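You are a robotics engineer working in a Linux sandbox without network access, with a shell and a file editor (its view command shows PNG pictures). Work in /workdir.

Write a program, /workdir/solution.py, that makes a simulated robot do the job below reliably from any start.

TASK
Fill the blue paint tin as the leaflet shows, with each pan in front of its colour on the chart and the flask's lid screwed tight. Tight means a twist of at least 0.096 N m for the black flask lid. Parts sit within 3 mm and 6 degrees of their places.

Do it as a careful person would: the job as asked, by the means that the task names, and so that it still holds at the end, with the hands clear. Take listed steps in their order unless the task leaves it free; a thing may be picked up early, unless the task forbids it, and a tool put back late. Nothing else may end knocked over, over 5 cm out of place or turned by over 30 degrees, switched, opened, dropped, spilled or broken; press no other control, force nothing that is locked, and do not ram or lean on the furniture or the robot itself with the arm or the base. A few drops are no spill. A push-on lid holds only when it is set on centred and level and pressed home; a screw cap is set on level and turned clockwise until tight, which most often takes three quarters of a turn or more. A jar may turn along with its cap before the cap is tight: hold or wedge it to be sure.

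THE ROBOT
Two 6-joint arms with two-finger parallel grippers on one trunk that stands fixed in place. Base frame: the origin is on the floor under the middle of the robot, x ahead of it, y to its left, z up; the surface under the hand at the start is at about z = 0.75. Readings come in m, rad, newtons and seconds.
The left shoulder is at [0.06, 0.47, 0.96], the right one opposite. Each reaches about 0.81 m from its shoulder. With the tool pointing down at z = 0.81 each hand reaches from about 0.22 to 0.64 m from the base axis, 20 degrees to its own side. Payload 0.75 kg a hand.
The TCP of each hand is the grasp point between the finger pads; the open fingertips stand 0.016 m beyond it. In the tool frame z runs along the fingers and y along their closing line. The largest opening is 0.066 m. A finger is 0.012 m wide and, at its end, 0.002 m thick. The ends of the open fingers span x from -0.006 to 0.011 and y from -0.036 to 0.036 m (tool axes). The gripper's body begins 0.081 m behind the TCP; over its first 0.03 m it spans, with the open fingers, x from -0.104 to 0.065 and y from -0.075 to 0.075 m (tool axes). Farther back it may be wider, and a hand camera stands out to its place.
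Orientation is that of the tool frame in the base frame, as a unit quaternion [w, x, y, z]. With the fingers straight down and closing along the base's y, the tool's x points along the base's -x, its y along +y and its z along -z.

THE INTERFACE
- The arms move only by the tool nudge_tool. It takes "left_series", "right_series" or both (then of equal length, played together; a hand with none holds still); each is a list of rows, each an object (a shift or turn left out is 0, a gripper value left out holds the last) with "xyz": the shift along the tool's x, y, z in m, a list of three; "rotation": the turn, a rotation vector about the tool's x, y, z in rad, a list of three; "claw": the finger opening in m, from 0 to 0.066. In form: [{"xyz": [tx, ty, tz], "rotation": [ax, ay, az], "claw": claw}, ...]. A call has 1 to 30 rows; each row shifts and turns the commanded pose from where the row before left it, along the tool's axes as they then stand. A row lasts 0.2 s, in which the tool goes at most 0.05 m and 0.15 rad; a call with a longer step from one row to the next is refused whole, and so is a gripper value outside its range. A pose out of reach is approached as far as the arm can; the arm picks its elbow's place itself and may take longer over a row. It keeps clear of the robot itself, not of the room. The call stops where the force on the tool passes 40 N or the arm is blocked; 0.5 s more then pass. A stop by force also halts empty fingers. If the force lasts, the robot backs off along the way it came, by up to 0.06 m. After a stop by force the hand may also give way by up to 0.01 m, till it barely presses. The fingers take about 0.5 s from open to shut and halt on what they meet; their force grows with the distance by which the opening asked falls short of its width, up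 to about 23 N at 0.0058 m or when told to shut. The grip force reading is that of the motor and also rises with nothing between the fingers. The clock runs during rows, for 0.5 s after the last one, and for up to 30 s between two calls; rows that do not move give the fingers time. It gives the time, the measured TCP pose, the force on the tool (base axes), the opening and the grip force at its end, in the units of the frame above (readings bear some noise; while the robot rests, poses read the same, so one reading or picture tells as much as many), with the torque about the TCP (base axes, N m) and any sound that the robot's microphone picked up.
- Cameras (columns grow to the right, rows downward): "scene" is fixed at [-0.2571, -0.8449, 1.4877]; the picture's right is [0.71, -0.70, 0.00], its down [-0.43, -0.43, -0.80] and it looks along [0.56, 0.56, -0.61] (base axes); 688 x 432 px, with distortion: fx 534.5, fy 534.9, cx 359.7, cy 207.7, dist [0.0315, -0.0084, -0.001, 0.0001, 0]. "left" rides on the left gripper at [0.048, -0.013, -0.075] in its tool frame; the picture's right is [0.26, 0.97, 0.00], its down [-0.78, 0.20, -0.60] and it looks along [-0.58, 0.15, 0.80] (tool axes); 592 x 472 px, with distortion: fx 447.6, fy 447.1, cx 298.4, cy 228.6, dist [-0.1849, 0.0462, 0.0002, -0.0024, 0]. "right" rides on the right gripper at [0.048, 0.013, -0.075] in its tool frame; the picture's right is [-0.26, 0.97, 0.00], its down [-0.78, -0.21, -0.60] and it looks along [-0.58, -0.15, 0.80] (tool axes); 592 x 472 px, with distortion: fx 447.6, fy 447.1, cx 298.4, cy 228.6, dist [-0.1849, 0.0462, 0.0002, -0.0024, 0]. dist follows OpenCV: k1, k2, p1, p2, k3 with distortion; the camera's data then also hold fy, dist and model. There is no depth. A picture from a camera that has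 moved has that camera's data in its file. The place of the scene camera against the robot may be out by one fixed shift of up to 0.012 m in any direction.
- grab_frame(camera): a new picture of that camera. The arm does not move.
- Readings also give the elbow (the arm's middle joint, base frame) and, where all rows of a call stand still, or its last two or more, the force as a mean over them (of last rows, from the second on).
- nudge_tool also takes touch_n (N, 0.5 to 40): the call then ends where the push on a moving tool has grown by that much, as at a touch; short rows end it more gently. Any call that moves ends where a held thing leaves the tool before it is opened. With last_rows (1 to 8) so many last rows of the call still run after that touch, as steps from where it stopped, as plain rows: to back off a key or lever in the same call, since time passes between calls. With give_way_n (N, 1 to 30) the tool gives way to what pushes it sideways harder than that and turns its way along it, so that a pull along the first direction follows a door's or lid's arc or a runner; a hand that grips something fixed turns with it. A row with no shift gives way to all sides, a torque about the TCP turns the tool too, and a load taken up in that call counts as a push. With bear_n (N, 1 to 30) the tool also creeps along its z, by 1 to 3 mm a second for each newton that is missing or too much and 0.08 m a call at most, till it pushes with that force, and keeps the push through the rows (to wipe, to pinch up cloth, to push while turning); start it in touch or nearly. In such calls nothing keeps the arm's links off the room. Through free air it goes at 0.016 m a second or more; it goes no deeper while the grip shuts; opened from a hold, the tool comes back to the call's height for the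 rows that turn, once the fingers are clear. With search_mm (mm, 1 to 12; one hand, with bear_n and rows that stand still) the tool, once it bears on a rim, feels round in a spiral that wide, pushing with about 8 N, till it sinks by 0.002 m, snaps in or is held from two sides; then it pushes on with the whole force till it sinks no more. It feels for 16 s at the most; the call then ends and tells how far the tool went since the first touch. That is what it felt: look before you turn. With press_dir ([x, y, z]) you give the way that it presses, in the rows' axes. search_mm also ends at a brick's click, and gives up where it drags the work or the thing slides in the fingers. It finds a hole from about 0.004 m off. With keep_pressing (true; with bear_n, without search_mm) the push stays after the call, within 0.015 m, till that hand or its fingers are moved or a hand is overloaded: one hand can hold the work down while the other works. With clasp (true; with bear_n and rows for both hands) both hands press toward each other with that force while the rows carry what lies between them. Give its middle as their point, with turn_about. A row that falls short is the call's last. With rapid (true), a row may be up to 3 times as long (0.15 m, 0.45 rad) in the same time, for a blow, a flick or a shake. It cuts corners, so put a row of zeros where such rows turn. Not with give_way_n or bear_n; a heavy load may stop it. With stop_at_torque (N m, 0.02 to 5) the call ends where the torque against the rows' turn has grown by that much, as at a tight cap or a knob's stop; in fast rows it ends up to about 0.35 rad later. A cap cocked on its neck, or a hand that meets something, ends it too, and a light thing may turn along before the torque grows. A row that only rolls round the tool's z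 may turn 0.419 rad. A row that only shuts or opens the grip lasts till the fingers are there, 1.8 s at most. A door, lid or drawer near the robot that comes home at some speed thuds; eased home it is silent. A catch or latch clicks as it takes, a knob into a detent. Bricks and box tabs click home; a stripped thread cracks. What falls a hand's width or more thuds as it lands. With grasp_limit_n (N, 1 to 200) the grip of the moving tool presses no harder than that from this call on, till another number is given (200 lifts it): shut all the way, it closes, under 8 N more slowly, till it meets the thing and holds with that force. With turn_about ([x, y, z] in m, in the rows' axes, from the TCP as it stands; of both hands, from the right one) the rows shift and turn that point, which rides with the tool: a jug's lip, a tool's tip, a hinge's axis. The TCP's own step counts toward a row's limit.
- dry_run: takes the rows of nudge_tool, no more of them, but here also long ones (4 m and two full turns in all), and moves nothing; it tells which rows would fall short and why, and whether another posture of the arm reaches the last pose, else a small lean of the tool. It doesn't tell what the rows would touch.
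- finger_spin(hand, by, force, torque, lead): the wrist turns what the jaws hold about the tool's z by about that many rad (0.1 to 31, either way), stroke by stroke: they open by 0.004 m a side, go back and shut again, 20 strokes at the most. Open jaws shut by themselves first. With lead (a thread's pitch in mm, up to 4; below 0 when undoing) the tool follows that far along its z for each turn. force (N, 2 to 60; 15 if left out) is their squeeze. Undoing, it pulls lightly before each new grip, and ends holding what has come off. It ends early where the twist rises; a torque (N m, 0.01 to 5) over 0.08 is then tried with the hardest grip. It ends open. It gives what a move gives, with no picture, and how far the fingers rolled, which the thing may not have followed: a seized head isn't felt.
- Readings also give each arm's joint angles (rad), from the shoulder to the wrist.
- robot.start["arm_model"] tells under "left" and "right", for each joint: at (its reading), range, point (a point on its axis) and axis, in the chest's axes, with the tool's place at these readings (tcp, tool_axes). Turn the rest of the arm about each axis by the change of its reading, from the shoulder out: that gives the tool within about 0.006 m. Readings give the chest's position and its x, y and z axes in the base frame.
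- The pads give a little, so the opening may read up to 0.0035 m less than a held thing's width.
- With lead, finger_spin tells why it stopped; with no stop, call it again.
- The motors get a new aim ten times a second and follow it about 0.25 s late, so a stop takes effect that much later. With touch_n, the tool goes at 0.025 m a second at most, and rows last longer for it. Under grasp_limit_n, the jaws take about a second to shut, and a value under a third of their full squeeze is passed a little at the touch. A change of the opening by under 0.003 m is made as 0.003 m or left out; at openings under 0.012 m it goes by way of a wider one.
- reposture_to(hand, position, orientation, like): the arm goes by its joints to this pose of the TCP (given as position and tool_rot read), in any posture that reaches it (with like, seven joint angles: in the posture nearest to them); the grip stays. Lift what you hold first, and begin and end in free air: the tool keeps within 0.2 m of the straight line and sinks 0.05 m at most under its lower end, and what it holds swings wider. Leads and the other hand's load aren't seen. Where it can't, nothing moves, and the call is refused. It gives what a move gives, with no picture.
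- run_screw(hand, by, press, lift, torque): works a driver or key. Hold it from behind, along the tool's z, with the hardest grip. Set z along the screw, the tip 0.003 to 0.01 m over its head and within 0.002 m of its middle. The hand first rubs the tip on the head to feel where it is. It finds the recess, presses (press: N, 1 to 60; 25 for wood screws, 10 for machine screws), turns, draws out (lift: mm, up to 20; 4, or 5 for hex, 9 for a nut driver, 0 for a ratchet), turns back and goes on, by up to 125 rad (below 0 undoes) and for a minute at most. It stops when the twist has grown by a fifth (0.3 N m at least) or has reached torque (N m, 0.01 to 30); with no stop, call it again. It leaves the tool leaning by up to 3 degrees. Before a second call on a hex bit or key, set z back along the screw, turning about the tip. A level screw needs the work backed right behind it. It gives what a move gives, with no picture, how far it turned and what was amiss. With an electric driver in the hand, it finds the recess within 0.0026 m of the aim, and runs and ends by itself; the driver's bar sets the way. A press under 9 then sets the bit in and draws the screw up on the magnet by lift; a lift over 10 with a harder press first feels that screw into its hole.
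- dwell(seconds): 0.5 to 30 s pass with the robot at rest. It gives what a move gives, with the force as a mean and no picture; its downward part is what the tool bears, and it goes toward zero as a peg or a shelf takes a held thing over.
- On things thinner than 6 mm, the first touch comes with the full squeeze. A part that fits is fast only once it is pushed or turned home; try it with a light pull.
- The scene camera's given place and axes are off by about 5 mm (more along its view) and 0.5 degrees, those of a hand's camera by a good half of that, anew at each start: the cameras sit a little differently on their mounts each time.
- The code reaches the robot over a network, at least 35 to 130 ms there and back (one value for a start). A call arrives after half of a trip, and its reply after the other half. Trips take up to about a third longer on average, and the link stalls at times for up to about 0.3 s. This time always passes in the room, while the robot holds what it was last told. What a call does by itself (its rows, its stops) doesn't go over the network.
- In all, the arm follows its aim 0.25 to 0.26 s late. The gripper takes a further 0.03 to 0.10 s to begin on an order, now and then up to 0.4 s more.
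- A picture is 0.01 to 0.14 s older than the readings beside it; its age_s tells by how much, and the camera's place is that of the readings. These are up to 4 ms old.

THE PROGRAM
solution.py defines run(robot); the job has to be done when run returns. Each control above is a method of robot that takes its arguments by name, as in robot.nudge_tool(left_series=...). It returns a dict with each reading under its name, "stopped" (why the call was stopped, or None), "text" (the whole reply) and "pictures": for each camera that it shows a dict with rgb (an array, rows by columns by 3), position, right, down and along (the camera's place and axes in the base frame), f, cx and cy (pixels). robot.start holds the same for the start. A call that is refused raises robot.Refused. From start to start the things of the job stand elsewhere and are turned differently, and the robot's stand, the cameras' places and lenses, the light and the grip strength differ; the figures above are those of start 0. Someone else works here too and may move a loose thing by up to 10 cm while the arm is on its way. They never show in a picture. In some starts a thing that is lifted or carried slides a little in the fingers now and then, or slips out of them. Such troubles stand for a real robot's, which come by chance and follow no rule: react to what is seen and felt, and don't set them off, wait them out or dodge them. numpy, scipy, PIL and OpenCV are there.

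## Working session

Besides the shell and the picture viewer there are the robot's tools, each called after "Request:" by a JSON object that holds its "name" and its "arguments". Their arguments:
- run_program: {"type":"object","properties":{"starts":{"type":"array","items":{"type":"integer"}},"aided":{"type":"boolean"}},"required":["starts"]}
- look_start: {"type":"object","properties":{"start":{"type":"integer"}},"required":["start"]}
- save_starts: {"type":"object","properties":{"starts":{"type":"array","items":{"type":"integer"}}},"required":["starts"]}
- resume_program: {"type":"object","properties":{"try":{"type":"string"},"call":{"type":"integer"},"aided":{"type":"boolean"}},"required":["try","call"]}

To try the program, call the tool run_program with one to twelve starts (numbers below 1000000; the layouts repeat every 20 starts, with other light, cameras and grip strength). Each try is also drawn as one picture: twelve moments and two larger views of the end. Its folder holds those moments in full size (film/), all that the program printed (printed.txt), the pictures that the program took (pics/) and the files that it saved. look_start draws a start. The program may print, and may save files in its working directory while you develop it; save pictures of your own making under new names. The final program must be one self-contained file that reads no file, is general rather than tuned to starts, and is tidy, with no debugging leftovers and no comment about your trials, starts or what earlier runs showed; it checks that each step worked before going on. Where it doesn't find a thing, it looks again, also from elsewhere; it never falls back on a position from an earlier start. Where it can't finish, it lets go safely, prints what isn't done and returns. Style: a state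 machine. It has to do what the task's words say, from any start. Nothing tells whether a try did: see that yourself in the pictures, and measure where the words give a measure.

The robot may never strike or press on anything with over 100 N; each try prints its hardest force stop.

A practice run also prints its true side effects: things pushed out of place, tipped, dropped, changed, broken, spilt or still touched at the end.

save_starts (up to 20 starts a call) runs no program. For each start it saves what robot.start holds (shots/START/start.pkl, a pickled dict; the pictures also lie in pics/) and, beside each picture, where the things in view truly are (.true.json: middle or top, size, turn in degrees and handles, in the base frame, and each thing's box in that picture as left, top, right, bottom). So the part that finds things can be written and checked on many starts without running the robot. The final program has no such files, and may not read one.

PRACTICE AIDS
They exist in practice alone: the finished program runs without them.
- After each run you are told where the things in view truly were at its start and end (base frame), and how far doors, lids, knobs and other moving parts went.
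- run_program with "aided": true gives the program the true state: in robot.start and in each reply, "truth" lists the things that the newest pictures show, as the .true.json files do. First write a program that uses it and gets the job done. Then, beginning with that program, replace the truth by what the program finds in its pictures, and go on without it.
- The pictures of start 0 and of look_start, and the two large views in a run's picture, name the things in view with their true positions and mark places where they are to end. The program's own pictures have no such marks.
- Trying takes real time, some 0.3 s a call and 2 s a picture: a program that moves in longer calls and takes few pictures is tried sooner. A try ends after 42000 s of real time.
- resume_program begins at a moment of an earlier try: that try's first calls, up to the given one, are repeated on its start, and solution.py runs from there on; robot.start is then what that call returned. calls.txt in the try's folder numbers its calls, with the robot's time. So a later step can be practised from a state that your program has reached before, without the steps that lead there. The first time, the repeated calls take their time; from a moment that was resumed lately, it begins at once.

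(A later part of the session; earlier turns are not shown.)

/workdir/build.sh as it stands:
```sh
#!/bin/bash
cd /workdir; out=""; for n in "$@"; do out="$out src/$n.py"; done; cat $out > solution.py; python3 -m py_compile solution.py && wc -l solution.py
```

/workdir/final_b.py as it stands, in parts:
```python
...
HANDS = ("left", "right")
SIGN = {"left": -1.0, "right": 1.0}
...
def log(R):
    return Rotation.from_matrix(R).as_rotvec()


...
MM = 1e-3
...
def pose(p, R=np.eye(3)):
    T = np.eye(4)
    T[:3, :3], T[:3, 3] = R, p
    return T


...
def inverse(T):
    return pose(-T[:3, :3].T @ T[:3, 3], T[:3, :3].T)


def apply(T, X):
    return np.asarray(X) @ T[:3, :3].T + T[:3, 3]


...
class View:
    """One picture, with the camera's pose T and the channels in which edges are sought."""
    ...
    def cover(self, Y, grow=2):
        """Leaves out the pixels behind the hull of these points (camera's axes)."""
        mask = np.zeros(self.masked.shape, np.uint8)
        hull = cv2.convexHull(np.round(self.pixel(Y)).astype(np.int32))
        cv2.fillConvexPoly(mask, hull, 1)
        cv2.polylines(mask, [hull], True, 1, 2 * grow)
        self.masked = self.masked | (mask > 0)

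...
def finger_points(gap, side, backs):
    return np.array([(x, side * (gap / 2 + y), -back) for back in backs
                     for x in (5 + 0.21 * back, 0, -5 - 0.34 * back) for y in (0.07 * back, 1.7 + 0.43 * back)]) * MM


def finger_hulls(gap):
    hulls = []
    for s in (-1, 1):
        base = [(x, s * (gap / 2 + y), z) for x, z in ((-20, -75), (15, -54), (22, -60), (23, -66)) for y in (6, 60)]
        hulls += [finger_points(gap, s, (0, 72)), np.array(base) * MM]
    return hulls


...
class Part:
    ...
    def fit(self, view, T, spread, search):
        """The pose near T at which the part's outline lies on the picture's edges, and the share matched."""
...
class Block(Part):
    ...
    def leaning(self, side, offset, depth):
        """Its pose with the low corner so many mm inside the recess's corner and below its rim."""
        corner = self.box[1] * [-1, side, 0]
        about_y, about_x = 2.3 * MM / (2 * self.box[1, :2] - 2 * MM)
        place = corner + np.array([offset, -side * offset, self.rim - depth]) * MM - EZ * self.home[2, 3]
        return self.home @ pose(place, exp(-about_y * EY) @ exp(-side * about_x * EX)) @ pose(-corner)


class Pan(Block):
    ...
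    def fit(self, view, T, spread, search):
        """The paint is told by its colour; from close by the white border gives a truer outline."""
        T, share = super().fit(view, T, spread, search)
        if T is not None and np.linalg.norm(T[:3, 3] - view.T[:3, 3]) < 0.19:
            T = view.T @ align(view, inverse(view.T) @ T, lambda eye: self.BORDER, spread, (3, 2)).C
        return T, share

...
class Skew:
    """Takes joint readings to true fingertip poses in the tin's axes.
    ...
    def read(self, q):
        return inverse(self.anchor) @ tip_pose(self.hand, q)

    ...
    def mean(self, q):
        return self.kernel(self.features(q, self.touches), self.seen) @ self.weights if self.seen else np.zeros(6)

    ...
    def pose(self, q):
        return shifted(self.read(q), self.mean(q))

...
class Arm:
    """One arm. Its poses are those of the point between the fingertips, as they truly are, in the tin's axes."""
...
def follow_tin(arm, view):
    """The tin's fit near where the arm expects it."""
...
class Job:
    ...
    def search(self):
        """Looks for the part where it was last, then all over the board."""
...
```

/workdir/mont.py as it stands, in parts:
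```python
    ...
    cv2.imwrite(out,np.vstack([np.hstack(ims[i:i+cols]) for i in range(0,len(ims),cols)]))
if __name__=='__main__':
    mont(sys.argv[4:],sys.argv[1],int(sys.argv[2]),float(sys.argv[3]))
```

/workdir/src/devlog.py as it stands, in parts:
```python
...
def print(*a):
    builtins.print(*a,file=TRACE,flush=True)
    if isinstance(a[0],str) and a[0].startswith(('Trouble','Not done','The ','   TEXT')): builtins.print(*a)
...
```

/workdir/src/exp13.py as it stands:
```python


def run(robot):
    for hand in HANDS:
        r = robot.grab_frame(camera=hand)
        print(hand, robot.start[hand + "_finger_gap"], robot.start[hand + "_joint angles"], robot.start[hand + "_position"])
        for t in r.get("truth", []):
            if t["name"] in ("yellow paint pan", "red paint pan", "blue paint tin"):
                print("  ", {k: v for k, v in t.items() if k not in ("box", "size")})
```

```bash
cd /workdir && python3 - <<'EOF'
c=[l.split() for l in open('runs/033_start57/calls.txt')]
t=0;out=[]
for x in c:
    out.append(f'[G{x[0]}]' if x[3]=='grab_frame' else '%.1f'%(float(x[1])-t)); t=float(x[1])
print(' '.join(out[228:]))
EOF
grep -A30 INSPECT runs/034_start57/trace.txt | cut -c1-140; echo; sed -n 1,75p runs/034_start55/trace.txt | cut -c1-150
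```

```text
[G229] 1.8 1.6 1.6 1.3 1.2 1.6 1.3 1.2 1.2 1.2 1.7 1.6 1.2 1.3 1.6 1.6 1.7 1.4 6.7 0.8 [G250] 1.4 1.4 1.2 1.3 1.6 1.6 1.7 1.6 1.7 1.6 1.6 1.8 1.6 1.6 1.6 1.5 6.7 0.8 [G269] 1.6 1.6 1.6 1.7 1.6 1.7 1.6 1.6 1.7 1.2 1.2 1.7 1.6 1.6 1.5 6.8 0.8 [G287] 1.6 1.6 1.6 1.2 1.3 1.3 1.2 1.7 1.6 1.6 1.7 1.6 1.6 1.7 1.6 1.6 1.5 6.7 0.8 [G307] 1.6 1.2 1.2 1.3 1.2 1.4 1.2 [G315] 4.8 2.4 2.9 [G319] 2.6 [G321] 2.3 [G323] 3.1 [G325] 3.2 [G327] 4.0 [G329] 1.9 [G331] 1.8 [G333] 2.1 4.1 [G336] 5.3 [G338] 1.9 [G340] 1.5 1.2 1.2 1.5 6.7 1.8 [G347] 1.7 [G349] 1.9 1.6 4.5 [G353] 1.4 1.3 1.2 [G357] 1.9 1.6 4.5 [G361] 1.4 [G363] 1.8 1.7 4.4 [G367] 1.5 [G369] 1.7 1.6 4.3 [G373] 1.5 [G375] 1.9 1.7 4.6 [G379] 1.6 2.1 [G382] 1.6 1.3 [G385] 1.8 1.7 4.2 [G389] 1.4 [G391] 1.9 1.6 4.3 [G395] 1.5 [G397] 1.9 1.4 4.0 [G401] 1.5 [G403] 1.9 1.6 4.5 [G407] 1.5 [G409] 1.7 1.6 4.4 [G413] 1.9 2.6 [G416] 2.1 [G418] 1.9 1.4 1.2 [G422] 2.5 [G424] 2.0 [G426] 1.6 1.4 2.8 [G430] 1.6 1.2 [G433] 1.8 3.9 [G436] 1.6 1.2 [G439] 3.9 [G441] 5.1
INSPECT None
   look 76 left True [-0.9 -0.5  0.6 -2.  -0.8 -3.9] t 552.1
     fit yellow pan 1.0 [15.1 99.9 17.2  0.1 -0.   0. ]
     fit orange pan 1.0 [15.  77.6 17.2  0.  -0.   0.5]
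     fit red pan 1.0 [15.  54.8 16.9  0.   0.1 -0.5]
     fit purple pan 1.0 [15.2 32.4 16.7  0.1  0.2  0. ]
     fit blue pan 1.0 [15.   9.8 16.8  0.1  0.1  0. ]
     fit teal pan 1.0 [ 15.6 -13.   16.6   0.2   0.2  -0. ]
     fit green pan 1.0 [ 15.2 -35.7  16.4   0.4   0.3  -0.2]
     fit brown pan 1.0 [ 15.5 -58.6  16.4   0.4   0.4  -0.5]
     fit brush 1.0 [-24.6  29.7  24.5   0.   -0.    0.1]
     fit flask lid 1.0 [ -0.1 -92.5  31.    0.1   0.   -0. ]
FINISH None

PREPARE None
LOCATE_TIN None
   look 1 left True [-257.  -103.2   -0.6  -19.7  -13.3  -22. ] t 13.3
   look 2 left True [-1.6 -0.8  0.5 -3.   4.9  6. ] t 16.2
     anchor [258.  100.2 762.    0.    0.    0.5]
SURVEY None
   look 3 left True [-0.5  0.4  1.9 -3.2  3.4  2.1] t 19.0
     seen [('orange pan', [41, 165, 0]), ('purple pan', [-19, 226, -3]), ('teal pan', [43, 226, -6]), ('green pan', [-19, 165, -3]), ('brush', [115, 2
   look 4 right True [  6.4   7.9  -3.5 -44.  -85.2  -7. ] t 30.9
     seen [('red pan', [48, -160, -2]), ('flask', [116, -176, -1])]
   look 5 right True [  8.6   1.9   1.6 -13.2  -6.    1.1] t 34.9
     seen [('yellow pan', [-19, -225, 0]), ('red pan', [47, -159, -3]), ('blue pan', [-6, -149, -3]), ('brown pan', [42, -226, -6]), ('flask', [115, -
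PLAN yellow pan right cost 8.8 tilt 0 [   7. -182.    0.    0.    0.    0.]
PICK yellow pan
   look 6 right False [0. 0. 0. 0. 0. 0.] t 40.1
     fit yellow pan 1.0 [ -23.1 -223.5    1.3    0.     0.1    5.4]
     fit yellow pan 1.0 [ -23.2 -223.4    1.4    0.3    0.4    5.4]
     seen [('blue pan', [-9, -146, -1]), ('brown pan', [39, -223, -1]), ('flask lid', [112, -243, -1])]
     move 10 [-0.8 -3.2 -0.2 -6.3  3.9  2.6] q3 1.97
     move 10 [ 0.5 -0.9 -0.1  3.8 -2.6  2.4] q3 1.97
   look 7 right False [0. 0. 0. 0. 0. 0.] t 44.7
     fit yellow pan 1.0 [ -23.6 -223.4    1.1    0.1    0.4    5.4]
     fit yellow pan 1.0 [ -23.7 -223.3    1.2    0.3    0.6    5.4]
     move 10 [ 0.9 -0.7  0.8  1.9 -0.8  2.1] q3 1.96
     move 10 [ 0.9 -0.5  0.7  2.9 -1.3  2.1] q3 1.97
     move 10 [ 0.7  0.2  0.3  3.2 -1.2  2.1] q3 1.96
     gap 17.9 held [-1.8  0.  -0.3  0.   0.3  0. ]
CARRY yellow pan
   look 8 right False [0. 0. 0. 0. 0. 0.] t 53.1
     fit yellow pan 1.0 [   7.  -182.1   39.    -0.1   -0.     0.1]
     fit yellow pan 1.0 [   6.9 -182.1   39.1   -0.1    0.1    0.1]
SET_DOWN yellow pan
     move 10 [ 0.2  0.1  1.8  1.1 -3.8  3.7] q3 1.73
   look 9 right False [0. 0. 0. 0. 0. 0.] t 55.3
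     fit yellow pan 1.0 [   6.7 -181.8    7.5    0.    -0.1    0.2]
     fit yellow pan 1.0 [   6.6 -181.8    7.6    0.     0.1    0.2]
     move 3 [ 0.1  1.3  0.6  3.  -0.4  1. ] q3 1.73
RELEASE yellow pan
   look 10 right False [0. 0. 0. 0. 0. 0.] t 59.8
     fit yellow pan 1.0 [   6.8 -180.6    1.     0.     0.4   -0.2]
     fit yellow pan 1.0 [   6.8 -180.6    1.     0.1    0.4   -0.2]
PLAN yellow pan left cost 0.8 tilt 10 final
PICK yellow pan
   look 11 left False [0. 0. 0. 0. 0. 0.] t 72.1
     fit yellow pan 1.0 [   8.6 -181.3    1.5   -0.2    0.    -0.5]
     fit yellow pan 1.0 [   8.5 -181.3    1.6   -0.1    0.2   -0.5]
     seen [('red pan', [45, -159, 1]), ('brown pan', [40, -228, -2])]
     move 10 [ 1.3  0.1  0.1  2.9 -3.9 -0.1] q3 0.97
   look 12 left False [0. 0. 0. 0. 0. 0.] t 75.0
     fit yellow pan 1.0 [   8.4 -181.3    1.4   -0.    -0.1   -0.6]
     fit yellow pan 1.0 [   8.4 -181.3    1.4   -0.    -0.1   -0.5]
     move 10 [-1.2  1.6 -2.5  8.8 -2.9 -2.4] q3 0.99
     move 10 [ 1.2 -2.5  2.3 -6.6 -8.9 -4. ] q3 0.98
     move 10 [ 0.8 -0.7  1.5 -4.1  0.3  1.5] q3 0.98
     gap 28.9 held [-0.   0.7 -1.5  0.2  0.   0. ]
CARRY yellow pan
   look 13 left True [-0.   0.2  0.3  0.1 -2.4  3.6] t 85.0
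     fit yellow pan 1.0 [17.4 98.9 39.5 -8.  -4.8 -0.4]
     fit yellow pan 1.0 [17.4 98.8 39.5 -8.1 -4.8 -0.4]
INSERT yellow pan
     move 8 [-1.4 -0.8  0.6  1.5  1.2 -8. ] q3 2.35
     move 8 [-0.7  2.3 -1.3  0.7 -0.   2.3] q3 2.36
     move 8 [-0.4  0.3 -0.5 -2.3  3.   6.6] q3 2.35
   look 14 left True [ 0.1  0.2 -0.1  0.5  0.3 -0.1] t 89.3
     fit yellow pan 1.0 [16.1 99.4 26.8 -8.  -4.6  0.1]
     fit yellow pan 1.0 [16.1 99.3 26.7 -8.2 -4.6  0.1]
     move 2 [-1.4  1.1 -0.8  4.3  8.   0.7] q3 2.35
     move 1.5 [ 1.  -1.2  2.  -5.2 -6.3 -1.6] q3 2.35
   look 15 left True [ 0.4 -0.6  0.2 -0.1 -0.1 -1.3] t 94.7
     fit yellow pan 1.0 [ 14.8 100.1  19.8  -7.5  -4.2  -0.5]
     fit yellow pan 1.0 [ 14.9 100.1  19.8  -7.6  -4.2  -0.5]
RELEASE yellow pan
   look 16 left True [-0.1  0.2 -0.1  0.4  0.1  0.2] t 97.7
     fit yellow pan 1.0 [ 15.1 100.5  17.7   0.   -0.1   0.2]
     fit yellow pan 1.0 [ 15.1 100.5  17.7  -0.   -0.1   0.3]
```

Request:
{"name": "resume_program", "arguments": {"try": "033_start55", "call": 54, "aided": true}}

```text
start 55: the program ran to its end; ended at 98 s after 2 calls; force stops 0; side effects: travel tin is still touched; pan yellow is still touched; picture: runs/035_start55/film.png
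truly, at the start (base frame, m): yellow paint pan middle [0.233, -0.125, 0.762], turned -85.0 degrees; orange paint pan middle [0.293, 0.265, 0.762], turned -97.0 degrees; red paint pan middle [0.299, -0.059, 0.762], turned 138.0 degrees; purple paint pan middle [0.233, 0.325, 0.762], turned -90.0 degrees; blue paint pan middle [0.246, -0.049, 0.762], turned 102.0 degrees; teal paint pan middle [0.293, 0.325, 0.762], turned -82.0 degrees; green paint pan middle [0.233, 0.265, 0.762], turned -92.0 degrees; brown paint pan middle [0.293, -0.125, 0.762], turned -84.0 degrees; red travel brush middle [0.367, 0.308, 0.77], turned -34.0 degrees; square water flask middle [0.367, -0.075, 0.774], turned -90.0 degrees; black flask lid middle [0.367, -0.145, 0.763], turned -90.0 degrees; paint tin lid middle [0.356, 0.1, 0.762], turned to 180.0 degrees (shut 0.0, open 180.0); paint parts board middle [0.305, 0.1, 0.761], turned -90.0 degrees; blue paint tin middle [0.252, 0.1, 0.769], turned -90.0 degrees; paint rag middle [0.533, 0.172, 0.759], its own corners [[0.612, 0.228, 0.754], [0.626, 0.144, 0.753], [0.474, 0.077, 0.753], [0.449, 0.241, 0.754]], 80% lying open; eraser middle [0.5, -0.175, 0.756], turned -65.0 degrees
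truly, at the end (base frame, m): yellow paint pan middle [0.266, 0.201, 0.784], turned -91.0 degrees; red paint pan middle [0.299, -0.059, 0.762], turned 138.0 degrees; purple paint pan middle [0.233, 0.325, 0.762], turned -90.0 degrees; blue paint pan middle [0.246, -0.049, 0.762], turned 102.0 degrees; teal paint pan middle [0.293, 0.325, 0.762], turned -82.0 degrees; green paint pan middle [0.233, 0.265, 0.762], turned -92.0 degrees; brown paint pan middle [0.293, -0.125, 0.762], turned -84.0 degrees; red travel brush middle [0.367, 0.308, 0.77], turned -19.0 degrees; square water flask middle [0.367, -0.075, 0.774], turned -90.0 degrees; black flask lid middle [0.367, -0.145, 0.763], turned -90.0 degrees; blue paint tin middle [0.252, 0.1, 0.769], turned -90.0 degrees; paint parts board middle [0.305, 0.1, 0.761], turned -90.0 degrees; paint tin lid middle [0.356, 0.1, 0.762], turned to 180.0 degrees (shut 0.0, open 180.0); paint rag middle [0.533, 0.172, 0.759], its own corners [[0.612, 0.228, 0.754], [0.626, 0.144, 0.753], [0.474, 0.077, 0.753], [0.449, 0.241, 0.754]], 80% lying open; paint tin leaflet middle [0.332, -0.451, 0.883], turned -94.0 degrees; watercolour block middle [0.54, -0.015, 0.754], turned -90.0 degrees
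truly, parts that move: paint tin lid turns from 0 (shut) to 180 (open) degrees: 180 at the start, 180 to 180 on the way, 180 at the end
left 0.0289 [0.815, 0.216, 0.0, 2.354, 0.473, 0.358, -1.19] [0.2658, 0.2054, 0.7968]
   {'name': 'yellow paint pan', 'centre': [0.266, 0.201, 0.784], 'yaw': -91.0, 'tilt': 9, 'foot_top_z': [0.775, 0.793]}
   {'name': 'red paint pan', 'centre': [0.299, -0.059, 0.762], 'yaw': 138.0, 'tilt': 0, 'foot_top_z': [0.756, 0.769]}
   {'name': 'blue paint tin', 'centre': [0.252, 0.1, 0.769], 'yaw': -90.0, 'tilt': 0, 'foot_top_z': [0.756, 0.782]}
right 0.0289 [0.447, -0.511, 0.0, 1.937, 0.093, 1.703, 0.405] [0.2365, -0.3656, 1.095]
   {'name': 'yellow paint pan', 'centre': [0.266, 0.201, 0.784], 'yaw': -91.0, 'tilt': 9, 'foot_top_z': [0.775, 0.793]}
   {'name': 'red paint pan', 'centre': [0.299, -0.059, 0.762], 'yaw': 138.0, 'tilt': 0, 'foot_top_z': [0.756, 0.769]}
   {'name': 'blue paint tin', 'centre': [0.252, 0.1, 0.769], 'yaw': -90.0, 'tilt': 0, 'foot_top_z': [0.756, 0.782]}
```

```bash
cd /workdir && ls runs/035_start55/pics; cp $(ls runs/035_start55/pics/*left.png | tail -1) /tmp/a.png
```

```text
071_left.json
071_left.png
072_right.json
072_right.png
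```

View /tmp/a.png

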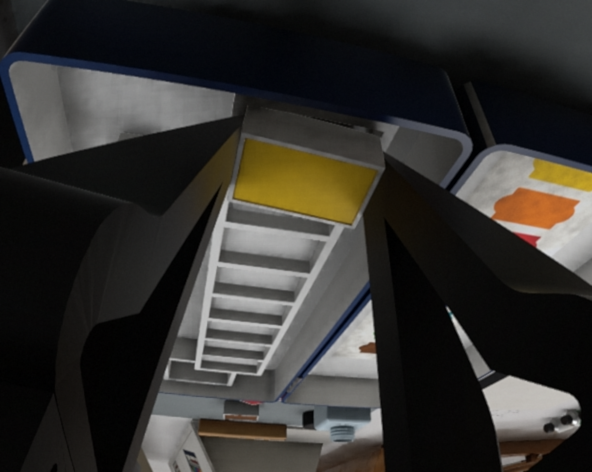

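Request:
{"name": "resume_program", "arguments": {"try": "033_start57", "call": 318, "aided": true}}

```text
start 57: the program ran to its end; ended at 553 s after 2 calls; force stops 0; side effects: none; picture: runs/036_start57/film.png
truly, at the start (base frame, m): yellow paint pan middle [0.333, -0.225, 0.762], turned -85.0 degrees; orange paint pan middle [0.393, 0.165, 0.762], turned -97.0 degrees; red paint pan middle [0.378, -0.181, 0.762], turned -31.0 degrees; purple paint pan middle [0.333, 0.225, 0.762], turned -90.0 degrees; blue paint pan middle [0.333, -0.165, 0.762], turned -94.0 degrees; teal paint pan middle [0.393, 0.225, 0.762], turned -82.0 degrees; green paint pan middle [0.317, 0.164, 0.762], turned -161.0 degrees; brown paint pan middle [0.393, -0.225, 0.762], turned -84.0 degrees; red travel brush middle [0.467, 0.208, 0.77], turned -32.0 degrees; square water flask middle [0.467, -0.175, 0.774], turned -90.0 degrees; black flask lid middle [0.467, -0.245, 0.763], turned -90.0 degrees; blue paint tin middle [0.352, 0.0, 0.769], turned -90.0 degrees; paint parts board middle [0.405, 0.0, 0.761], turned -90.0 degrees; paint tin lid middle [0.456, 0.0, 0.762], turned to 180.0 degrees (shut 0.0, open 180.0); eraser middle [0.6, -0.275, 0.756], turned -65.0 degrees; paint rag middle [0.633, 0.072, 0.759], its own corners [[0.712, 0.128, 0.754], [0.726, 0.044, 0.753], [0.574, -0.023, 0.753], [0.549, 0.141, 0.754]], 80% lying open
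truly, at the end (base frame, m): yellow paint pan middle [0.366, 0.1, 0.779], turned 90.0 degrees; orange paint pan middle [0.366, 0.077, 0.779], turned -90.0 degrees; red paint pan middle [0.366, 0.056, 0.782], turned -90.0 degrees; purple paint pan middle [0.367, 0.032, 0.779], turned -90.0 degrees; blue paint pan middle [0.367, 0.009, 0.779], turned -90.0 degrees; teal paint pan middle [0.367, -0.013, 0.779], turned -90.0 degrees; green paint pan middle [0.367, -0.036, 0.779], turned 90.0 degrees; brown paint pan middle [0.367, -0.059, 0.779], turned -90.0 degrees; red travel brush middle [0.327, 0.03, 0.78], turned -178.0 degrees; square water flask middle [0.352, -0.093, 0.778], turned -1.0 degrees; black flask lid middle [0.352, -0.093, 0.794], turned -121.0 degrees; blue paint tin middle [0.351, -0.001, 0.769], turned -90.0 degrees; paint parts board middle [0.405, 0.0, 0.761], turned -90.0 degrees; paint tin lid middle [0.455, 0.0, 0.762], turned to 180.0 degrees (shut 0.0, open 180.0); paint rag middle [0.633, 0.072, 0.759], its own corners [[0.712, 0.128, 0.754], [0.726, 0.044, 0.753], [0.574, -0.023, 0.753], [0.549, 0.141, 0.754]], 80% lying open; paint tin leaflet middle [0.464, -0.561, 0.883], turned -92.0 degrees
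truly, parts that move: paint tin lid turns from 0 (shut) to 180 (open) degrees: 180 at the start, 180 to 180 on the way, 180 at the end
left 0.0659 [1.016, 0.518, 0.0, 1.253, 0.03, 1.428, 0.185] [0.3095, 0.0564, 0.9319]
   {'name': 'yellow paint pan', 'centre': [0.366, 0.1, 0.779], 'yaw': 90.0, 'tilt': 0, 'foot_top_z': [0.773, 0.786]}
   {'name': 'red paint pan', 'centre': [0.366, 0.056, 0.782], 'yaw': -90.0, 'tilt': 20, 'foot_top_z': [0.773, 0.791]}
   {'name': 'blue paint tin', 'centre': [0.351, -0.001, 0.769], 'yaw': -90.0, 'tilt': 0, 'foot_top_z': [0.756, 0.782]}
right 0.0378 [0.447, -0.499, 0.0, 1.936, 0.016, 1.679, 0.44] [0.2495, -0.3759, 1.0927]
   {'name': 'yellow paint pan', 'centre': [0.366, 0.1, 0.779], 'yaw': 90.0, 'tilt': 0, 'foot_top_z': [0.773, 0.786]}
   {'name': 'red paint pan', 'centre': [0.366, 0.056, 0.782], 'yaw': -90.0, 'tilt': 20, 'foot_top_z': [0.773, 0.791]}
   {'name': 'blue paint tin', 'centre': [0.351, -0.001, 0.769], 'yaw': -90.0, 'tilt': 0, 'foot_top_z': [0.756, 0.782]}
```

```bash
cd /workdir && cat > t30.py <<'EOF'
import sys, json, pickle, cv2, numpy as np
exec(open('final_b.py').read())
np.set_printoptions(precision=1, suppress=True, linewidth=200)
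def fmt(T): return None if T is None else np.r_[T[:3,3]/MM, np.degrees(log(T[:3,:3]))]
def load(run, hand, png, q, gap):
    s = pickle.load(open(f'runs/{run}/state.pkl', 'rb')); d = s['arms'][HANDS.index(hand)]
    a = Arm.__new__(Arm); a.hand, a.side = hand, -SIGN[hand]; a.skew = Skew(hand); a.skew.__dict__.update(d['skew']); a.mount = d['mount']
    a.q = np.delete(np.array(q), 2); a.gap = gap; a.skew.touches += 30
    p = json.load(open(png[:-4] + '.json')); p['rgb'] = cv2.imread(png)[..., ::-1]
    v = View(p); v.T = a.pose() @ a.mount
    for hull in finger_hulls(gap): v.cover(apply(inverse(a.mount), hull))
    f = follow_tin(a, v); print('tin', f.share, f.count); v.T = inverse(f.C)
    return a, v, v.T @ inverse(a.mount)
if __name__ == '__main__':
    a, v, tip = load('034_start55', 'left', 'runs/035_start55/pics/071_left.png', [0.815, 0.216, 0.0, 2.354, 0.473, 0.358, -1.19], 28.9)
    pan = Pan('yellow', 100.0)
    T, s = pan.fit(v, pan.leaning(1, 0, 3), [0.003] * 3 + [0.1] * 3, 16)
    print('tip', fmt(tip), 'pan', fmt(T), s, 'tip in pan', fmt(inverse(T) @ tip))
    for side in (-1, 1): print(apply(tip, finger_points(28.9, side, (0,))) / MM)
EOF
python3 t30.py
python3 - <<'EOF'
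import glob,re,numpy as np
np.set_printoptions(precision=1, suppress=True, linewidth=200)
rows=[]
for f in sorted(glob.glob('/workdir/runs/0[23][2348]_start*/trace.txt')):
    blocks=open(f).read().split('PLAN ')[1:]
    for b in blocks:
        h=b.split('\n')[0]
        if ' pan ' in h and 'final' in h and 'INSERT' in b:
            m=re.search(r'held \[(.*?)\]',b); held=np.array(m.group(1).split(),float)
            ins=b.split('INSERT')[1].split('RELEASE')[0]
            n=ins.count('move 1.5')
            z=[float(x.split()[2]) for x in re.findall(r'move 1\.5.*\n.*\n.*fit .*\[(.*?)\]',ins)]
            rows.append((held[2],held[1],n,z[0]-17,f[14:25],h))
rows.sort(key=lambda r:-r[0])
print(len(rows),np.bincount([r[2] for r in rows]))
for r in rows[:12]: print(r)
print([r for r in rows if r[2]>1])
a=np.array([r[:4] for r in rows]);print(a.mean(0),a.std(0),a.min(0),a.max(0))
EOF
```

```text
tin 0.8247422680412371 400
tip [ 14.4 102.5  24.7 117.2 115.  -13.4] pan [14.8 99.8 21.7 -7.5 -4.5 -1. ] 1.0 tip in pan [ -0.2   2.3   3.4 121.9 122.5 -10.8]
[[  0.1 107.4  22.2]
 [ -1.6 107.4  22. ]
 [ -0.  102.6  23.7]
 [ -1.7 102.6  23.5]
 [ -0.2  97.8  25.1]
 [ -1.8  97.9  25. ]]
[[ 29.  107.2  24.3]
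 [ 30.7 107.2  24.5]
 [ 28.8 102.4  25.8]
 [ 30.5 102.4  25.9]
 [ 28.7  97.6  27.3]
 [ 30.4  97.6  27.4]]
240 [  0 237   3]
(np.float64(1.6), np.float64(-0.8), 1, 2.1999999999999993, '023_start25', 'brown pan right cost 8.7 tilt 15 final')
(np.float64(1.6), np.float64(0.5), 1, 3.1000000000000014, '024_start20', 'red pan right cost 0.3 tilt 5 final')
(np.float64(1.6), np.float64(0.2), 1, 2.8999999999999986, '024_start26', 'yellow pan left cost 0.0 tilt 0 final')
(np.float64(1.3), np.float64(0.7), 1, 2.1000000000000014, '023_start21', 'brown pan right cost 0.0 tilt 0 final')
(np.float64(1.3), np.float64(-1.1), 1, 2.6999999999999993, '024_start34', 'red pan left cost 0.8 tilt 10 final')
(np.float64(1.2), np.float64(-0.6), 1, 2.6000000000000014, '023_start18', 'red pan left cost 0.9 tilt 10 final')
(np.float64(1.2), np.float64(0.1), 1, 2.3000000000000007, '023_start19', 'green pan right cost 1.3 tilt 10 final')
(np.float64(1.2), np.float64(0.3), 1, 2.5, '023_start24', 'purple pan left cost 0.0 tilt 0 final')
(np.float64(1.2), np.float64(0.4), 1, 2.3999999999999986, '024_start26', 'red pan left cost 0.0 tilt 0 final')
(np.float64(1.2), np.float64(0.3), 1, 1.5, '024_start31', 'purple pan left cost 0.0 tilt 0 final')
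(np.float64(1.1), np.float64(0.3), 1, 2.0, '022_start17', 'red pan right cost 0.2 tilt 5 final')
(np.float64(1.1), np.float64(-0.5), 1, 2.5, '034_start55', 'red pan left cost 0.7 tilt 5 final')
[(np.float64(0.4), np.float64(0.8), 2, 3.6000000000000014, '024_start31', 'brown pan right cost 0.2 tilt 5 final'), (np.float64(0.1), np.float64(1.1), 2, 4.100000000000001, '024_start34', 'green pan right cost 0.8 tilt 10 final'), (np.float64(-0.0), np.float64(-1.0), 2, 4.199999999999999, '023_start24', 'blue pan left cost 2.9 tilt 15 final')]
[0.1 0.1 1.  2.4] [0.6 0.7 0.1 0.5] [-2.1 -1.8  1.   0.8] [1.6 2.4 2.  4.2]
```

Request:
{"name": "resume_program", "arguments": {"try": "033_start57", "call": 70, "aided": true}}

```text
start 57: the program ran to its end; ended at 137 s after 2 calls; force stops 0; side effects: none; picture: runs/037_start57/film.png
truly, at the start (base frame, m): yellow paint pan middle [0.333, -0.225, 0.762], turned -85.0 degrees; orange paint pan middle [0.393, 0.165, 0.762], turned -97.0 degrees; red paint pan middle [0.378, -0.181, 0.762], turned -31.0 degrees; purple paint pan middle [0.333, 0.225, 0.762], turned -90.0 degrees; blue paint pan middle [0.333, -0.165, 0.762], turned -94.0 degrees; teal paint pan middle [0.393, 0.225, 0.762], turned -82.0 degrees; green paint pan middle [0.317, 0.164, 0.762], turned -161.0 degrees; brown paint pan middle [0.393, -0.225, 0.762], turned -84.0 degrees; red travel brush middle [0.467, 0.208, 0.77], turned -32.0 degrees; square water flask middle [0.467, -0.175, 0.774], turned -90.0 degrees; black flask lid middle [0.467, -0.245, 0.763], turned -90.0 degrees; blue paint tin middle [0.352, 0.0, 0.769], turned -90.0 degrees; paint parts board middle [0.405, 0.0, 0.761], turned -90.0 degrees; paint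 tin lid middle [0.456, 0.0, 0.762], turned to 180.0 degrees (shut 0.0, open 180.0); eraser middle [0.6, -0.275, 0.756], turned -65.0 degrees; paint rag middle [0.633, 0.072, 0.759], its own corners [[0.712, 0.128, 0.754], [0.726, 0.044, 0.753], [0.574, -0.023, 0.753], [0.549, 0.141, 0.754]], 80% lying open
truly, at the end (base frame, m): yellow paint pan middle [0.366, 0.099, 0.779], turned 90.0 degrees; orange paint pan middle [0.366, 0.076, 0.779], turned -90.0 degrees; red paint pan middle [0.366, 0.053, 0.779], turned -90.0 degrees; purple paint pan middle [0.333, 0.225, 0.762], turned -90.0 degrees; blue paint pan middle [0.333, -0.165, 0.762], turned -94.0 degrees; teal paint pan middle [0.393, 0.225, 0.762], turned -82.0 degrees; green paint pan middle [0.317, 0.164, 0.762], turned -161.0 degrees; brown paint pan middle [0.393, -0.225, 0.762], turned -84.0 degrees; red travel brush middle [0.467, 0.208, 0.77], turned -34.0 degrees; square water flask middle [0.467, -0.175, 0.774], turned -90.0 degrees; black flask lid middle [0.467, -0.245, 0.763], turned -90.0 degrees; blue paint tin middle [0.351, -0.001, 0.769], turned -90.0 degrees; paint parts board middle [0.405, 0.0, 0.761], turned -90.0 degrees; paint tin lid middle [0.455, -0.001, 0.762], turned to 180.0 degrees (shut 0.0, open 180.0); paint rag middle [0.633, 0.072, 0.759], its own corners [[0.712, 0.128, 0.754], [0.726, 0.044, 0.753], [0.574, -0.023, 0.753], [0.549, 0.141, 0.754]], 80% lying open; watercolour block middle [0.64, -0.115, 0.754], turned -90.0 degrees
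truly, parts that move: paint tin lid turns from 0 (shut) to 180 (open) degrees: 180 at the start, 180 to 180 on the way, 180 at the end
left 0.0398 [0.23, -0.428, 0.0, 1.871, 0.026, 1.749, 0.278] [0.2704, 0.415, 1.0967]
   {'name': 'yellow paint pan', 'centre': [0.366, 0.099, 0.779], 'yaw': 90.0, 'tilt': 0, 'foot_top_z': [0.773, 0.786]}
   {'name': 'red paint pan', 'centre': [0.366, 0.053, 0.779], 'yaw': -90.0, 'tilt': 0, 'foot_top_z': [0.773, 0.786]}
   {'name': 'blue paint tin', 'centre': [0.351, -0.001, 0.769], 'yaw': -90.0, 'tilt': 0, 'foot_top_z': [0.756, 0.782]}
right 0.0398 [1.028, 0.888, 0.0, 0.974, 0.07, 1.026, -0.569] [0.3642, 0.0559, 0.823]
   {'name': 'yellow paint pan', 'centre': [0.366, 0.099, 0.779], 'yaw': 90.0, 'tilt': 0, 'foot_top_z': [0.773, 0.786]}
   {'name': 'red paint pan', 'centre': [0.366, 0.053, 0.779], 'yaw': -90.0, 'tilt': 0, 'foot_top_z': [0.773, 0.786]}
   {'name': 'blue paint tin', 'centre': [0.351, -0.001, 0.769], 'yaw': -90.0, 'tilt': 0, 'foot_top_z': [0.756, 0.782]}
```

```bash
cd /workdir && sed -i 's/("yellow paint pan", "red paint pan", "blue paint tin")/("purple paint pan", "red paint pan", "orange paint pan")/; s/for hand in HANDS:/for hand in HANDS[:1]:/' src/exp13.py && ./build.sh kin vis model arm find plan job exp13
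```

```text
1711 solution.py
```

Request:
{"name": "resume_program", "arguments": {"try": "033_start57", "call": 85, "aided": true}}

```text
start 57: the program ran to its end; ended at 165 s after 1 calls; force stops 0; side effects: pan purple is still touched; picture: runs/038_start57/film.png
truly, at the start (base frame, m): yellow paint pan middle [0.333, -0.225, 0.762], turned -85.0 degrees; orange paint pan middle [0.393, 0.165, 0.762], turned -97.0 degrees; red paint pan middle [0.378, -0.181, 0.762], turned -31.0 degrees; purple paint pan middle [0.333, 0.225, 0.762], turned -90.0 degrees; blue paint pan middle [0.333, -0.165, 0.762], turned -94.0 degrees; teal paint pan middle [0.393, 0.225, 0.762], turned -82.0 degrees; green paint pan middle [0.317, 0.164, 0.762], turned -161.0 degrees; brown paint pan middle [0.393, -0.225, 0.762], turned -84.0 degrees; red travel brush middle [0.467, 0.208, 0.77], turned -32.0 degrees; square water flask middle [0.467, -0.175, 0.774], turned -90.0 degrees; black flask lid middle [0.467, -0.245, 0.763], turned -90.0 degrees; blue paint tin middle [0.352, 0.0, 0.769], turned -90.0 degrees; paint parts board middle [0.405, 0.0, 0.761], turned -90.0 degrees; paint tin lid middle [0.456, 0.0, 0.762], turned to 180.0 degrees (shut 0.0, open 180.0); eraser middle [0.6, -0.275, 0.756], turned -65.0 degrees; paint rag middle [0.633, 0.072, 0.759], its own corners [[0.712, 0.128, 0.754], [0.726, 0.044, 0.753], [0.574, -0.023, 0.753], [0.549, 0.141, 0.754]], 80% lying open
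truly, at the end (base frame, m): orange paint pan middle [0.366, 0.077, 0.779], turned -90.0 degrees; red paint pan middle [0.366, 0.056, 0.782], turned -89.0 degrees; purple paint pan middle [0.367, 0.031, 0.788], turned -90.0 degrees; blue paint pan middle [0.333, -0.165, 0.762], turned -94.0 degrees; green paint pan middle [0.317, 0.164, 0.762], turned -161.0 degrees; brown paint pan middle [0.393, -0.225, 0.762], turned -84.0 degrees; square water flask middle [0.467, -0.175, 0.774], turned -90.0 degrees; black flask lid middle [0.467, -0.245, 0.763], turned -90.0 degrees; blue paint tin middle [0.351, -0.001, 0.769], turned -90.0 degrees; paint parts board middle [0.405, 0.0, 0.761], turned -90.0 degrees; paint tin lid middle [0.455, -0.001, 0.762], turned to 180.0 degrees (shut 0.0, open 180.0); paint rag middle [0.633, 0.072, 0.759], its own corners [[0.712, 0.128, 0.754], [0.726, 0.044, 0.753], [0.574, -0.023, 0.753], [0.549, 0.141, 0.754]], 80% lying open; watercolour block middle [0.64, -0.115, 0.754], turned -90.0 degrees; paint tin leaflet middle [0.464, -0.561, 0.883], turned -92.0 degrees; eraser middle [0.6, -0.275, 0.756], turned -65.0 degrees; ruler middle [0.72, 0.275, 0.751], turned -2.0 degrees
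truly, parts that move: paint tin lid turns from 0 (shut) to 180 (open) degrees: 180 at the start, 180 to 180 on the way, 180 at the end
left 0.0289 [0.932, 0.735, 0.0, 1.325, 0.049, 0.984, -0.586] [0.3697, 0.0401, 0.8032]
   {'name': 'orange paint pan', 'centre': [0.366, 0.077, 0.779], 'yaw': -90.0, 'tilt': 0, 'foot_top_z': [0.773, 0.786]}
   {'name': 'red paint pan', 'centre': [0.366, 0.056, 0.782], 'yaw': -89.0, 'tilt': 21, 'foot_top_z': [0.773, 0.792]}
   {'name': 'purple paint pan', 'centre': [0.367, 0.031, 0.788], 'yaw': -90.0, 'tilt': 9, 'foot_top_z': [0.78, 0.797]}
```

Request:
{"name": "resume_program", "arguments": {"try": "033_start57", "call": 91, "aided": true}}

```text
start 57: the program ran to its end; ended at 174 s after 1 calls; force stops 0; side effects: none; picture: runs/039_start57/film.png
truly, at the start (base frame, m): yellow paint pan middle [0.333, -0.225, 0.762], turned -85.0 degrees; orange paint pan middle [0.393, 0.165, 0.762], turned -97.0 degrees; red paint pan middle [0.378, -0.181, 0.762], turned -31.0 degrees; purple paint pan middle [0.333, 0.225, 0.762], turned -90.0 degrees; blue paint pan middle [0.333, -0.165, 0.762], turned -94.0 degrees; teal paint pan middle [0.393, 0.225, 0.762], turned -82.0 degrees; green paint pan middle [0.317, 0.164, 0.762], turned -161.0 degrees; brown paint pan middle [0.393, -0.225, 0.762], turned -84.0 degrees; red travel brush middle [0.467, 0.208, 0.77], turned -32.0 degrees; square water flask middle [0.467, -0.175, 0.774], turned -90.0 degrees; black flask lid middle [0.467, -0.245, 0.763], turned -90.0 degrees; blue paint tin middle [0.352, 0.0, 0.769], turned -90.0 degrees; paint parts board middle [0.405, 0.0, 0.761], turned -90.0 degrees; paint tin lid middle [0.456, 0.0, 0.762],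 turned to 180.0 degrees (shut 0.0, open 180.0); eraser middle [0.6, -0.275, 0.756], turned -65.0 degrees; paint rag middle [0.633, 0.072, 0.759], its own corners [[0.712, 0.128, 0.754], [0.726, 0.044, 0.753], [0.574, -0.023, 0.753], [0.549, 0.141, 0.754]], 80% lying open
truly, at the end (base frame, m): yellow paint pan middle [0.366, 0.1, 0.779], turned 90.0 degrees; orange paint pan middle [0.366, 0.077, 0.779], turned -90.0 degrees; red paint pan middle [0.365, 0.057, 0.782], turned -90.0 degrees; purple paint pan middle [0.366, 0.031, 0.779], turned -90.0 degrees; blue paint pan middle [0.333, -0.165, 0.762], turned -94.0 degrees; teal paint pan middle [0.393, 0.225, 0.762], turned -82.0 degrees; green paint pan middle [0.317, 0.164, 0.762], turned -161.0 degrees; brown paint pan middle [0.393, -0.225, 0.762], turned -84.0 degrees; square water flask middle [0.467, -0.175, 0.774], turned -90.0 degrees; black flask lid middle [0.467, -0.245, 0.763], turned -90.0 degrees; blue paint tin middle [0.351, -0.001, 0.769], turned -90.0 degrees; paint parts board middle [0.405, 0.0, 0.761], turned -90.0 degrees; paint tin lid middle [0.455, 0.0, 0.762], turned to 180.0 degrees (shut 0.0, open 180.0); paint rag middle [0.633, 0.072, 0.759], its own corners [[0.712, 0.128, 0.754], [0.726, 0.044, 0.753], [0.574, -0.023, 0.753], [0.549, 0.141, 0.754]], 80% lying open; watercolour block middle [0.64, -0.115, 0.754], turned -90.0 degrees; paint tin leaflet middle [0.464, -0.561, 0.883], turned -92.0 degrees
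truly, parts that move: paint tin lid turns from 0 (shut) to 180 (open) degrees: 180 at the start, 180 to 180 on the way, 180 at the end
left 0.0398 [0.93, 0.716, 0.0, 1.302, 0.051, 1.04, -0.592] [0.3689, 0.0402, 0.8187]
   {'name': 'orange paint pan', 'centre': [0.366, 0.077, 0.779], 'yaw': -90.0, 'tilt': 0, 'foot_top_z': [0.773, 0.786]}
   {'name': 'red paint pan', 'centre': [0.365, 0.057, 0.782], 'yaw': -90.0, 'tilt': 21, 'foot_top_z': [0.773, 0.792]}
   {'name': 'purple paint pan', 'centre': [0.366, 0.031, 0.779], 'yaw': -90.0, 'tilt': 0, 'foot_top_z': [0.773, 0.786]}
```

Request:
{"name": "resume_program", "arguments": {"try": "033_start57", "call": 83, "aided": true}}

```text
start 57: the program ran to its end; ended at 163 s after 1 calls; force stops 0; side effects: pan purple is still touched; picture: runs/040_start57/film.png
truly, at the start (base frame, m): yellow paint pan middle [0.333, -0.225, 0.762], turned -85.0 degrees; orange paint pan middle [0.393, 0.165, 0.762], turned -97.0 degrees; red paint pan middle [0.378, -0.181, 0.762], turned -31.0 degrees; purple paint pan middle [0.333, 0.225, 0.762], turned -90.0 degrees; blue paint pan middle [0.333, -0.165, 0.762], turned -94.0 degrees; teal paint pan middle [0.393, 0.225, 0.762], turned -82.0 degrees; green paint pan middle [0.317, 0.164, 0.762], turned -161.0 degrees; brown paint pan middle [0.393, -0.225, 0.762], turned -84.0 degrees; red travel brush middle [0.467, 0.208, 0.77], turned -32.0 degrees; square water flask middle [0.467, -0.175, 0.774], turned -90.0 degrees; black flask lid middle [0.467, -0.245, 0.763], turned -90.0 degrees; blue paint tin middle [0.352, 0.0, 0.769], turned -90.0 degrees; paint parts board middle [0.405, 0.0, 0.761], turned -90.0 degrees; paint tin lid middle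 [0.456, 0.0, 0.762], turned to 180.0 degrees (shut 0.0, open 180.0); eraser middle [0.6, -0.275, 0.756], turned -65.0 degrees; paint rag middle [0.633, 0.072, 0.759], its own corners [[0.712, 0.128, 0.754], [0.726, 0.044, 0.753], [0.574, -0.023, 0.753], [0.549, 0.141, 0.754]], 80% lying open
truly, at the end (base frame, m): orange paint pan middle [0.366, 0.077, 0.779], turned -90.0 degrees; red paint pan middle [0.366, 0.056, 0.782], turned -89.0 degrees; purple paint pan middle [0.368, 0.032, 0.788], turned -90.0 degrees; blue paint pan middle [0.333, -0.165, 0.762], turned -94.0 degrees; green paint pan middle [0.317, 0.164, 0.762], turned -161.0 degrees; brown paint pan middle [0.393, -0.225, 0.762], turned -84.0 degrees; square water flask middle [0.467, -0.175, 0.774], turned -90.0 degrees; black flask lid middle [0.467, -0.245, 0.763], turned -90.0 degrees; blue paint tin middle [0.351, -0.001, 0.769], turned -90.0 degrees; paint parts board middle [0.405, 0.0, 0.761], turned -90.0 degrees; paint tin lid middle [0.455, -0.001, 0.762], turned to 180.0 degrees (shut 0.0, open 180.0); paint rag middle [0.633, 0.072, 0.759], its own corners [[0.712, 0.128, 0.754], [0.726, 0.044, 0.753], [0.574, -0.023, 0.753], [0.549, 0.141, 0.754]], 80% lying open; watercolour block middle [0.64, -0.115, 0.754], turned -90.0 degrees; paint tin leaflet middle [0.464, -0.561, 0.883], turned -92.0 degrees; eraser middle [0.6, -0.275, 0.756], turned -65.0 degrees; ruler middle [0.72, 0.275, 0.751], turned -2.0 degrees
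truly, parts that move: paint tin lid turns from 0 (shut) to 180 (open) degrees: 180 at the start, 180 to 180 on the way, 180 at the end
left 0.0289 [0.929, 0.737, 0.0, 1.321, 0.051, 0.988, -0.583] [0.371, 0.0405, 0.803]
   {'name': 'orange paint pan', 'centre': [0.366, 0.077, 0.779], 'yaw': -90.0, 'tilt': 0, 'foot_top_z': [0.773, 0.786]}
   {'name': 'red paint pan', 'centre': [0.366, 0.056, 0.782], 'yaw': -89.0, 'tilt': 21, 'foot_top_z': [0.773, 0.792]}
   {'name': 'purple paint pan', 'centre': [0.368, 0.032, 0.788], 'yaw': -90.0, 'tilt': 9, 'foot_top_z': [0.779, 0.797]}
```

```bash
cd /workdir && python3 - <<'EOF'
import glob,re,numpy as np
np.set_printoptions(precision=1, suppress=True, linewidth=200)
E={};H={};P=[]
for f in sorted(glob.glob('/workdir/runs/0[23][2348]_start*/trace.txt')):
    for b in open(f).read().split('PLAN ')[1:]:
        h=b.split('\n')[0]
        if ' pan ' in h and 'final' in h and 'INSERT' in b:
            hand='left' if 'left' in h else 'right'
            ins=b.split('INSERT')[1].split('look')[0]
            for k,x in enumerate(re.findall(r'move 8 \[(.*?)\]',ins)): E.setdefault((hand,min(k,1)),[]).append(np.array(x.split(),float)[:3])
            col=h.split()[0]; y=100-22.6*['yellow','orange','red','purple','blue','teal','green','brown'].index(col)
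            m=re.search(r'CARRY.*\n.*\n.*fit .*\[(.*?)\]',b)
            if m: H.setdefault(hand,[]).append(np.array(m.group(1).split(),float)[:3]-[15,y,39])
        if 'gap' in b:
            x=re.findall(r'move 10 \[(.*?)\]',b.split('gap')[0])
            if x: P.append(np.array(x[-1].split(),float)[:3])
for k,v in sorted(E.items()): v=np.array(v);print(k,len(v),v.mean(0),v.std(0),v.min(0),v.max(0))
for k,v in H.items(): v=np.array(v);print('hover',k,len(v),v.mean(0),v.std(0),v.min(0),v.max(0))
v=np.array(P);print('pick end',len(v),v.std(0),v.min(0),v.max(0),np.mean(np.linalg.norm(v,axis=1)>2))
EOF
```

```text
('left', 0) 161 [0.1 0.1 0.1] [0.7 0.7 1. ] [-1.6 -2.7 -2.9] [3.1 2.1 5.8]
('left', 1) 44 [0.1 0.1 0. ] [0.8 0.8 0.9] [-1.5 -1.1 -2.4] [1.6 2.3 1.7]
('right', 0) 79 [0.2 0.5 0.9] [0.8 0.9 1.3] [-2.  -1.9 -3.1] [2.3 2.7 3.7]
('right', 1) 71 [0.3 0.4 0.4] [0.7 0.8 1.3] [-1.6 -2.  -3.1] [1.5 2.2 3.6]
hover right 79 [ 0.6 -0.6 -1.8] [2.  5.3 2. ] [ -4.9 -44.8  -6.6] [5.5 4.2 2.1]
hover left 161 [ 0.9 -0.2 -0.9] [1.5 4.1 1.8] [-3.8 -4.  -7. ] [ 4.9 47.7  2.8]
pick end 391 [0.5 0.6 0.6] [-1.1 -2.  -2.1] [2.  2.6 3.3] 0.023017902813299233
```

```bash
cd /workdir && cp final_b.py solution.py && ls && wc -l src/*.py && cat build.sh
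```

```text
__pycache__
an1.py
an10.py
an2.py
an3.py
an4.py
an5.py
an6.py
an7.py
an8.py
an9.py
ba.pkl
ba0.py
ba1.py
build.sh
cal1.py
cal2.py
cal3.py
cal4.py
cal5.py
cal6.py
cal7.py
dev.py
final_a.py
final_b.py
fing0.py
fing1.py
fing2.py
fing3.py
flaskviews.pkl
fp.pkl
hue.py
kin0.py
lay.py
look1.py
mode.txt
mont.py
old
ov.py
pics
runs
sheet.py
shots
slides.py
solution.py
src
src_bak25
src_bak27
start0
t1.py
t10.py
t11.py
t12.py
t13.py
t14.py
t15.py
t16.py
t17.py
t18.py
t19.py
t2.py
t20.py
t21.py
t22.py
t23.py
t24.py
t25.py
t26.py
t27.py
t28.py
t29.py
t3.py
t30.py
t4.py
t5.py
t6.py
t7.py
t8.py
t9.py
v
views9.pkl
   333 src/arm.py
    67 src/devlog.py
    32 src/exp1.py
    13 src/exp10.py
    18 src/exp11.py
    29 src/exp12.py
     9 src/exp13.py
    46 src/exp2.py
    37 src/exp3.py
    35 src/exp4.py
    65 src/exp5.py
    13 src/exp6.py
    25 src/exp7.py
    28 src/exp8.py
    26 src/exp9.py
    12 src/expcap.py
    74 src/find.py
   449 src/job.py
   104 src/kin.py
   313 src/model.py
     7 src/only.py
   113 src/plan.py
    25 src/resume.py
   316 src/vis.py
  2189 total
#!/bin/bash
cd /workdir; out=""; for n in "$@"; do out="$out src/$n.py"; done; cat $out > solution.py; python3 -m py_compile solution.py && wc -l solution.py
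```

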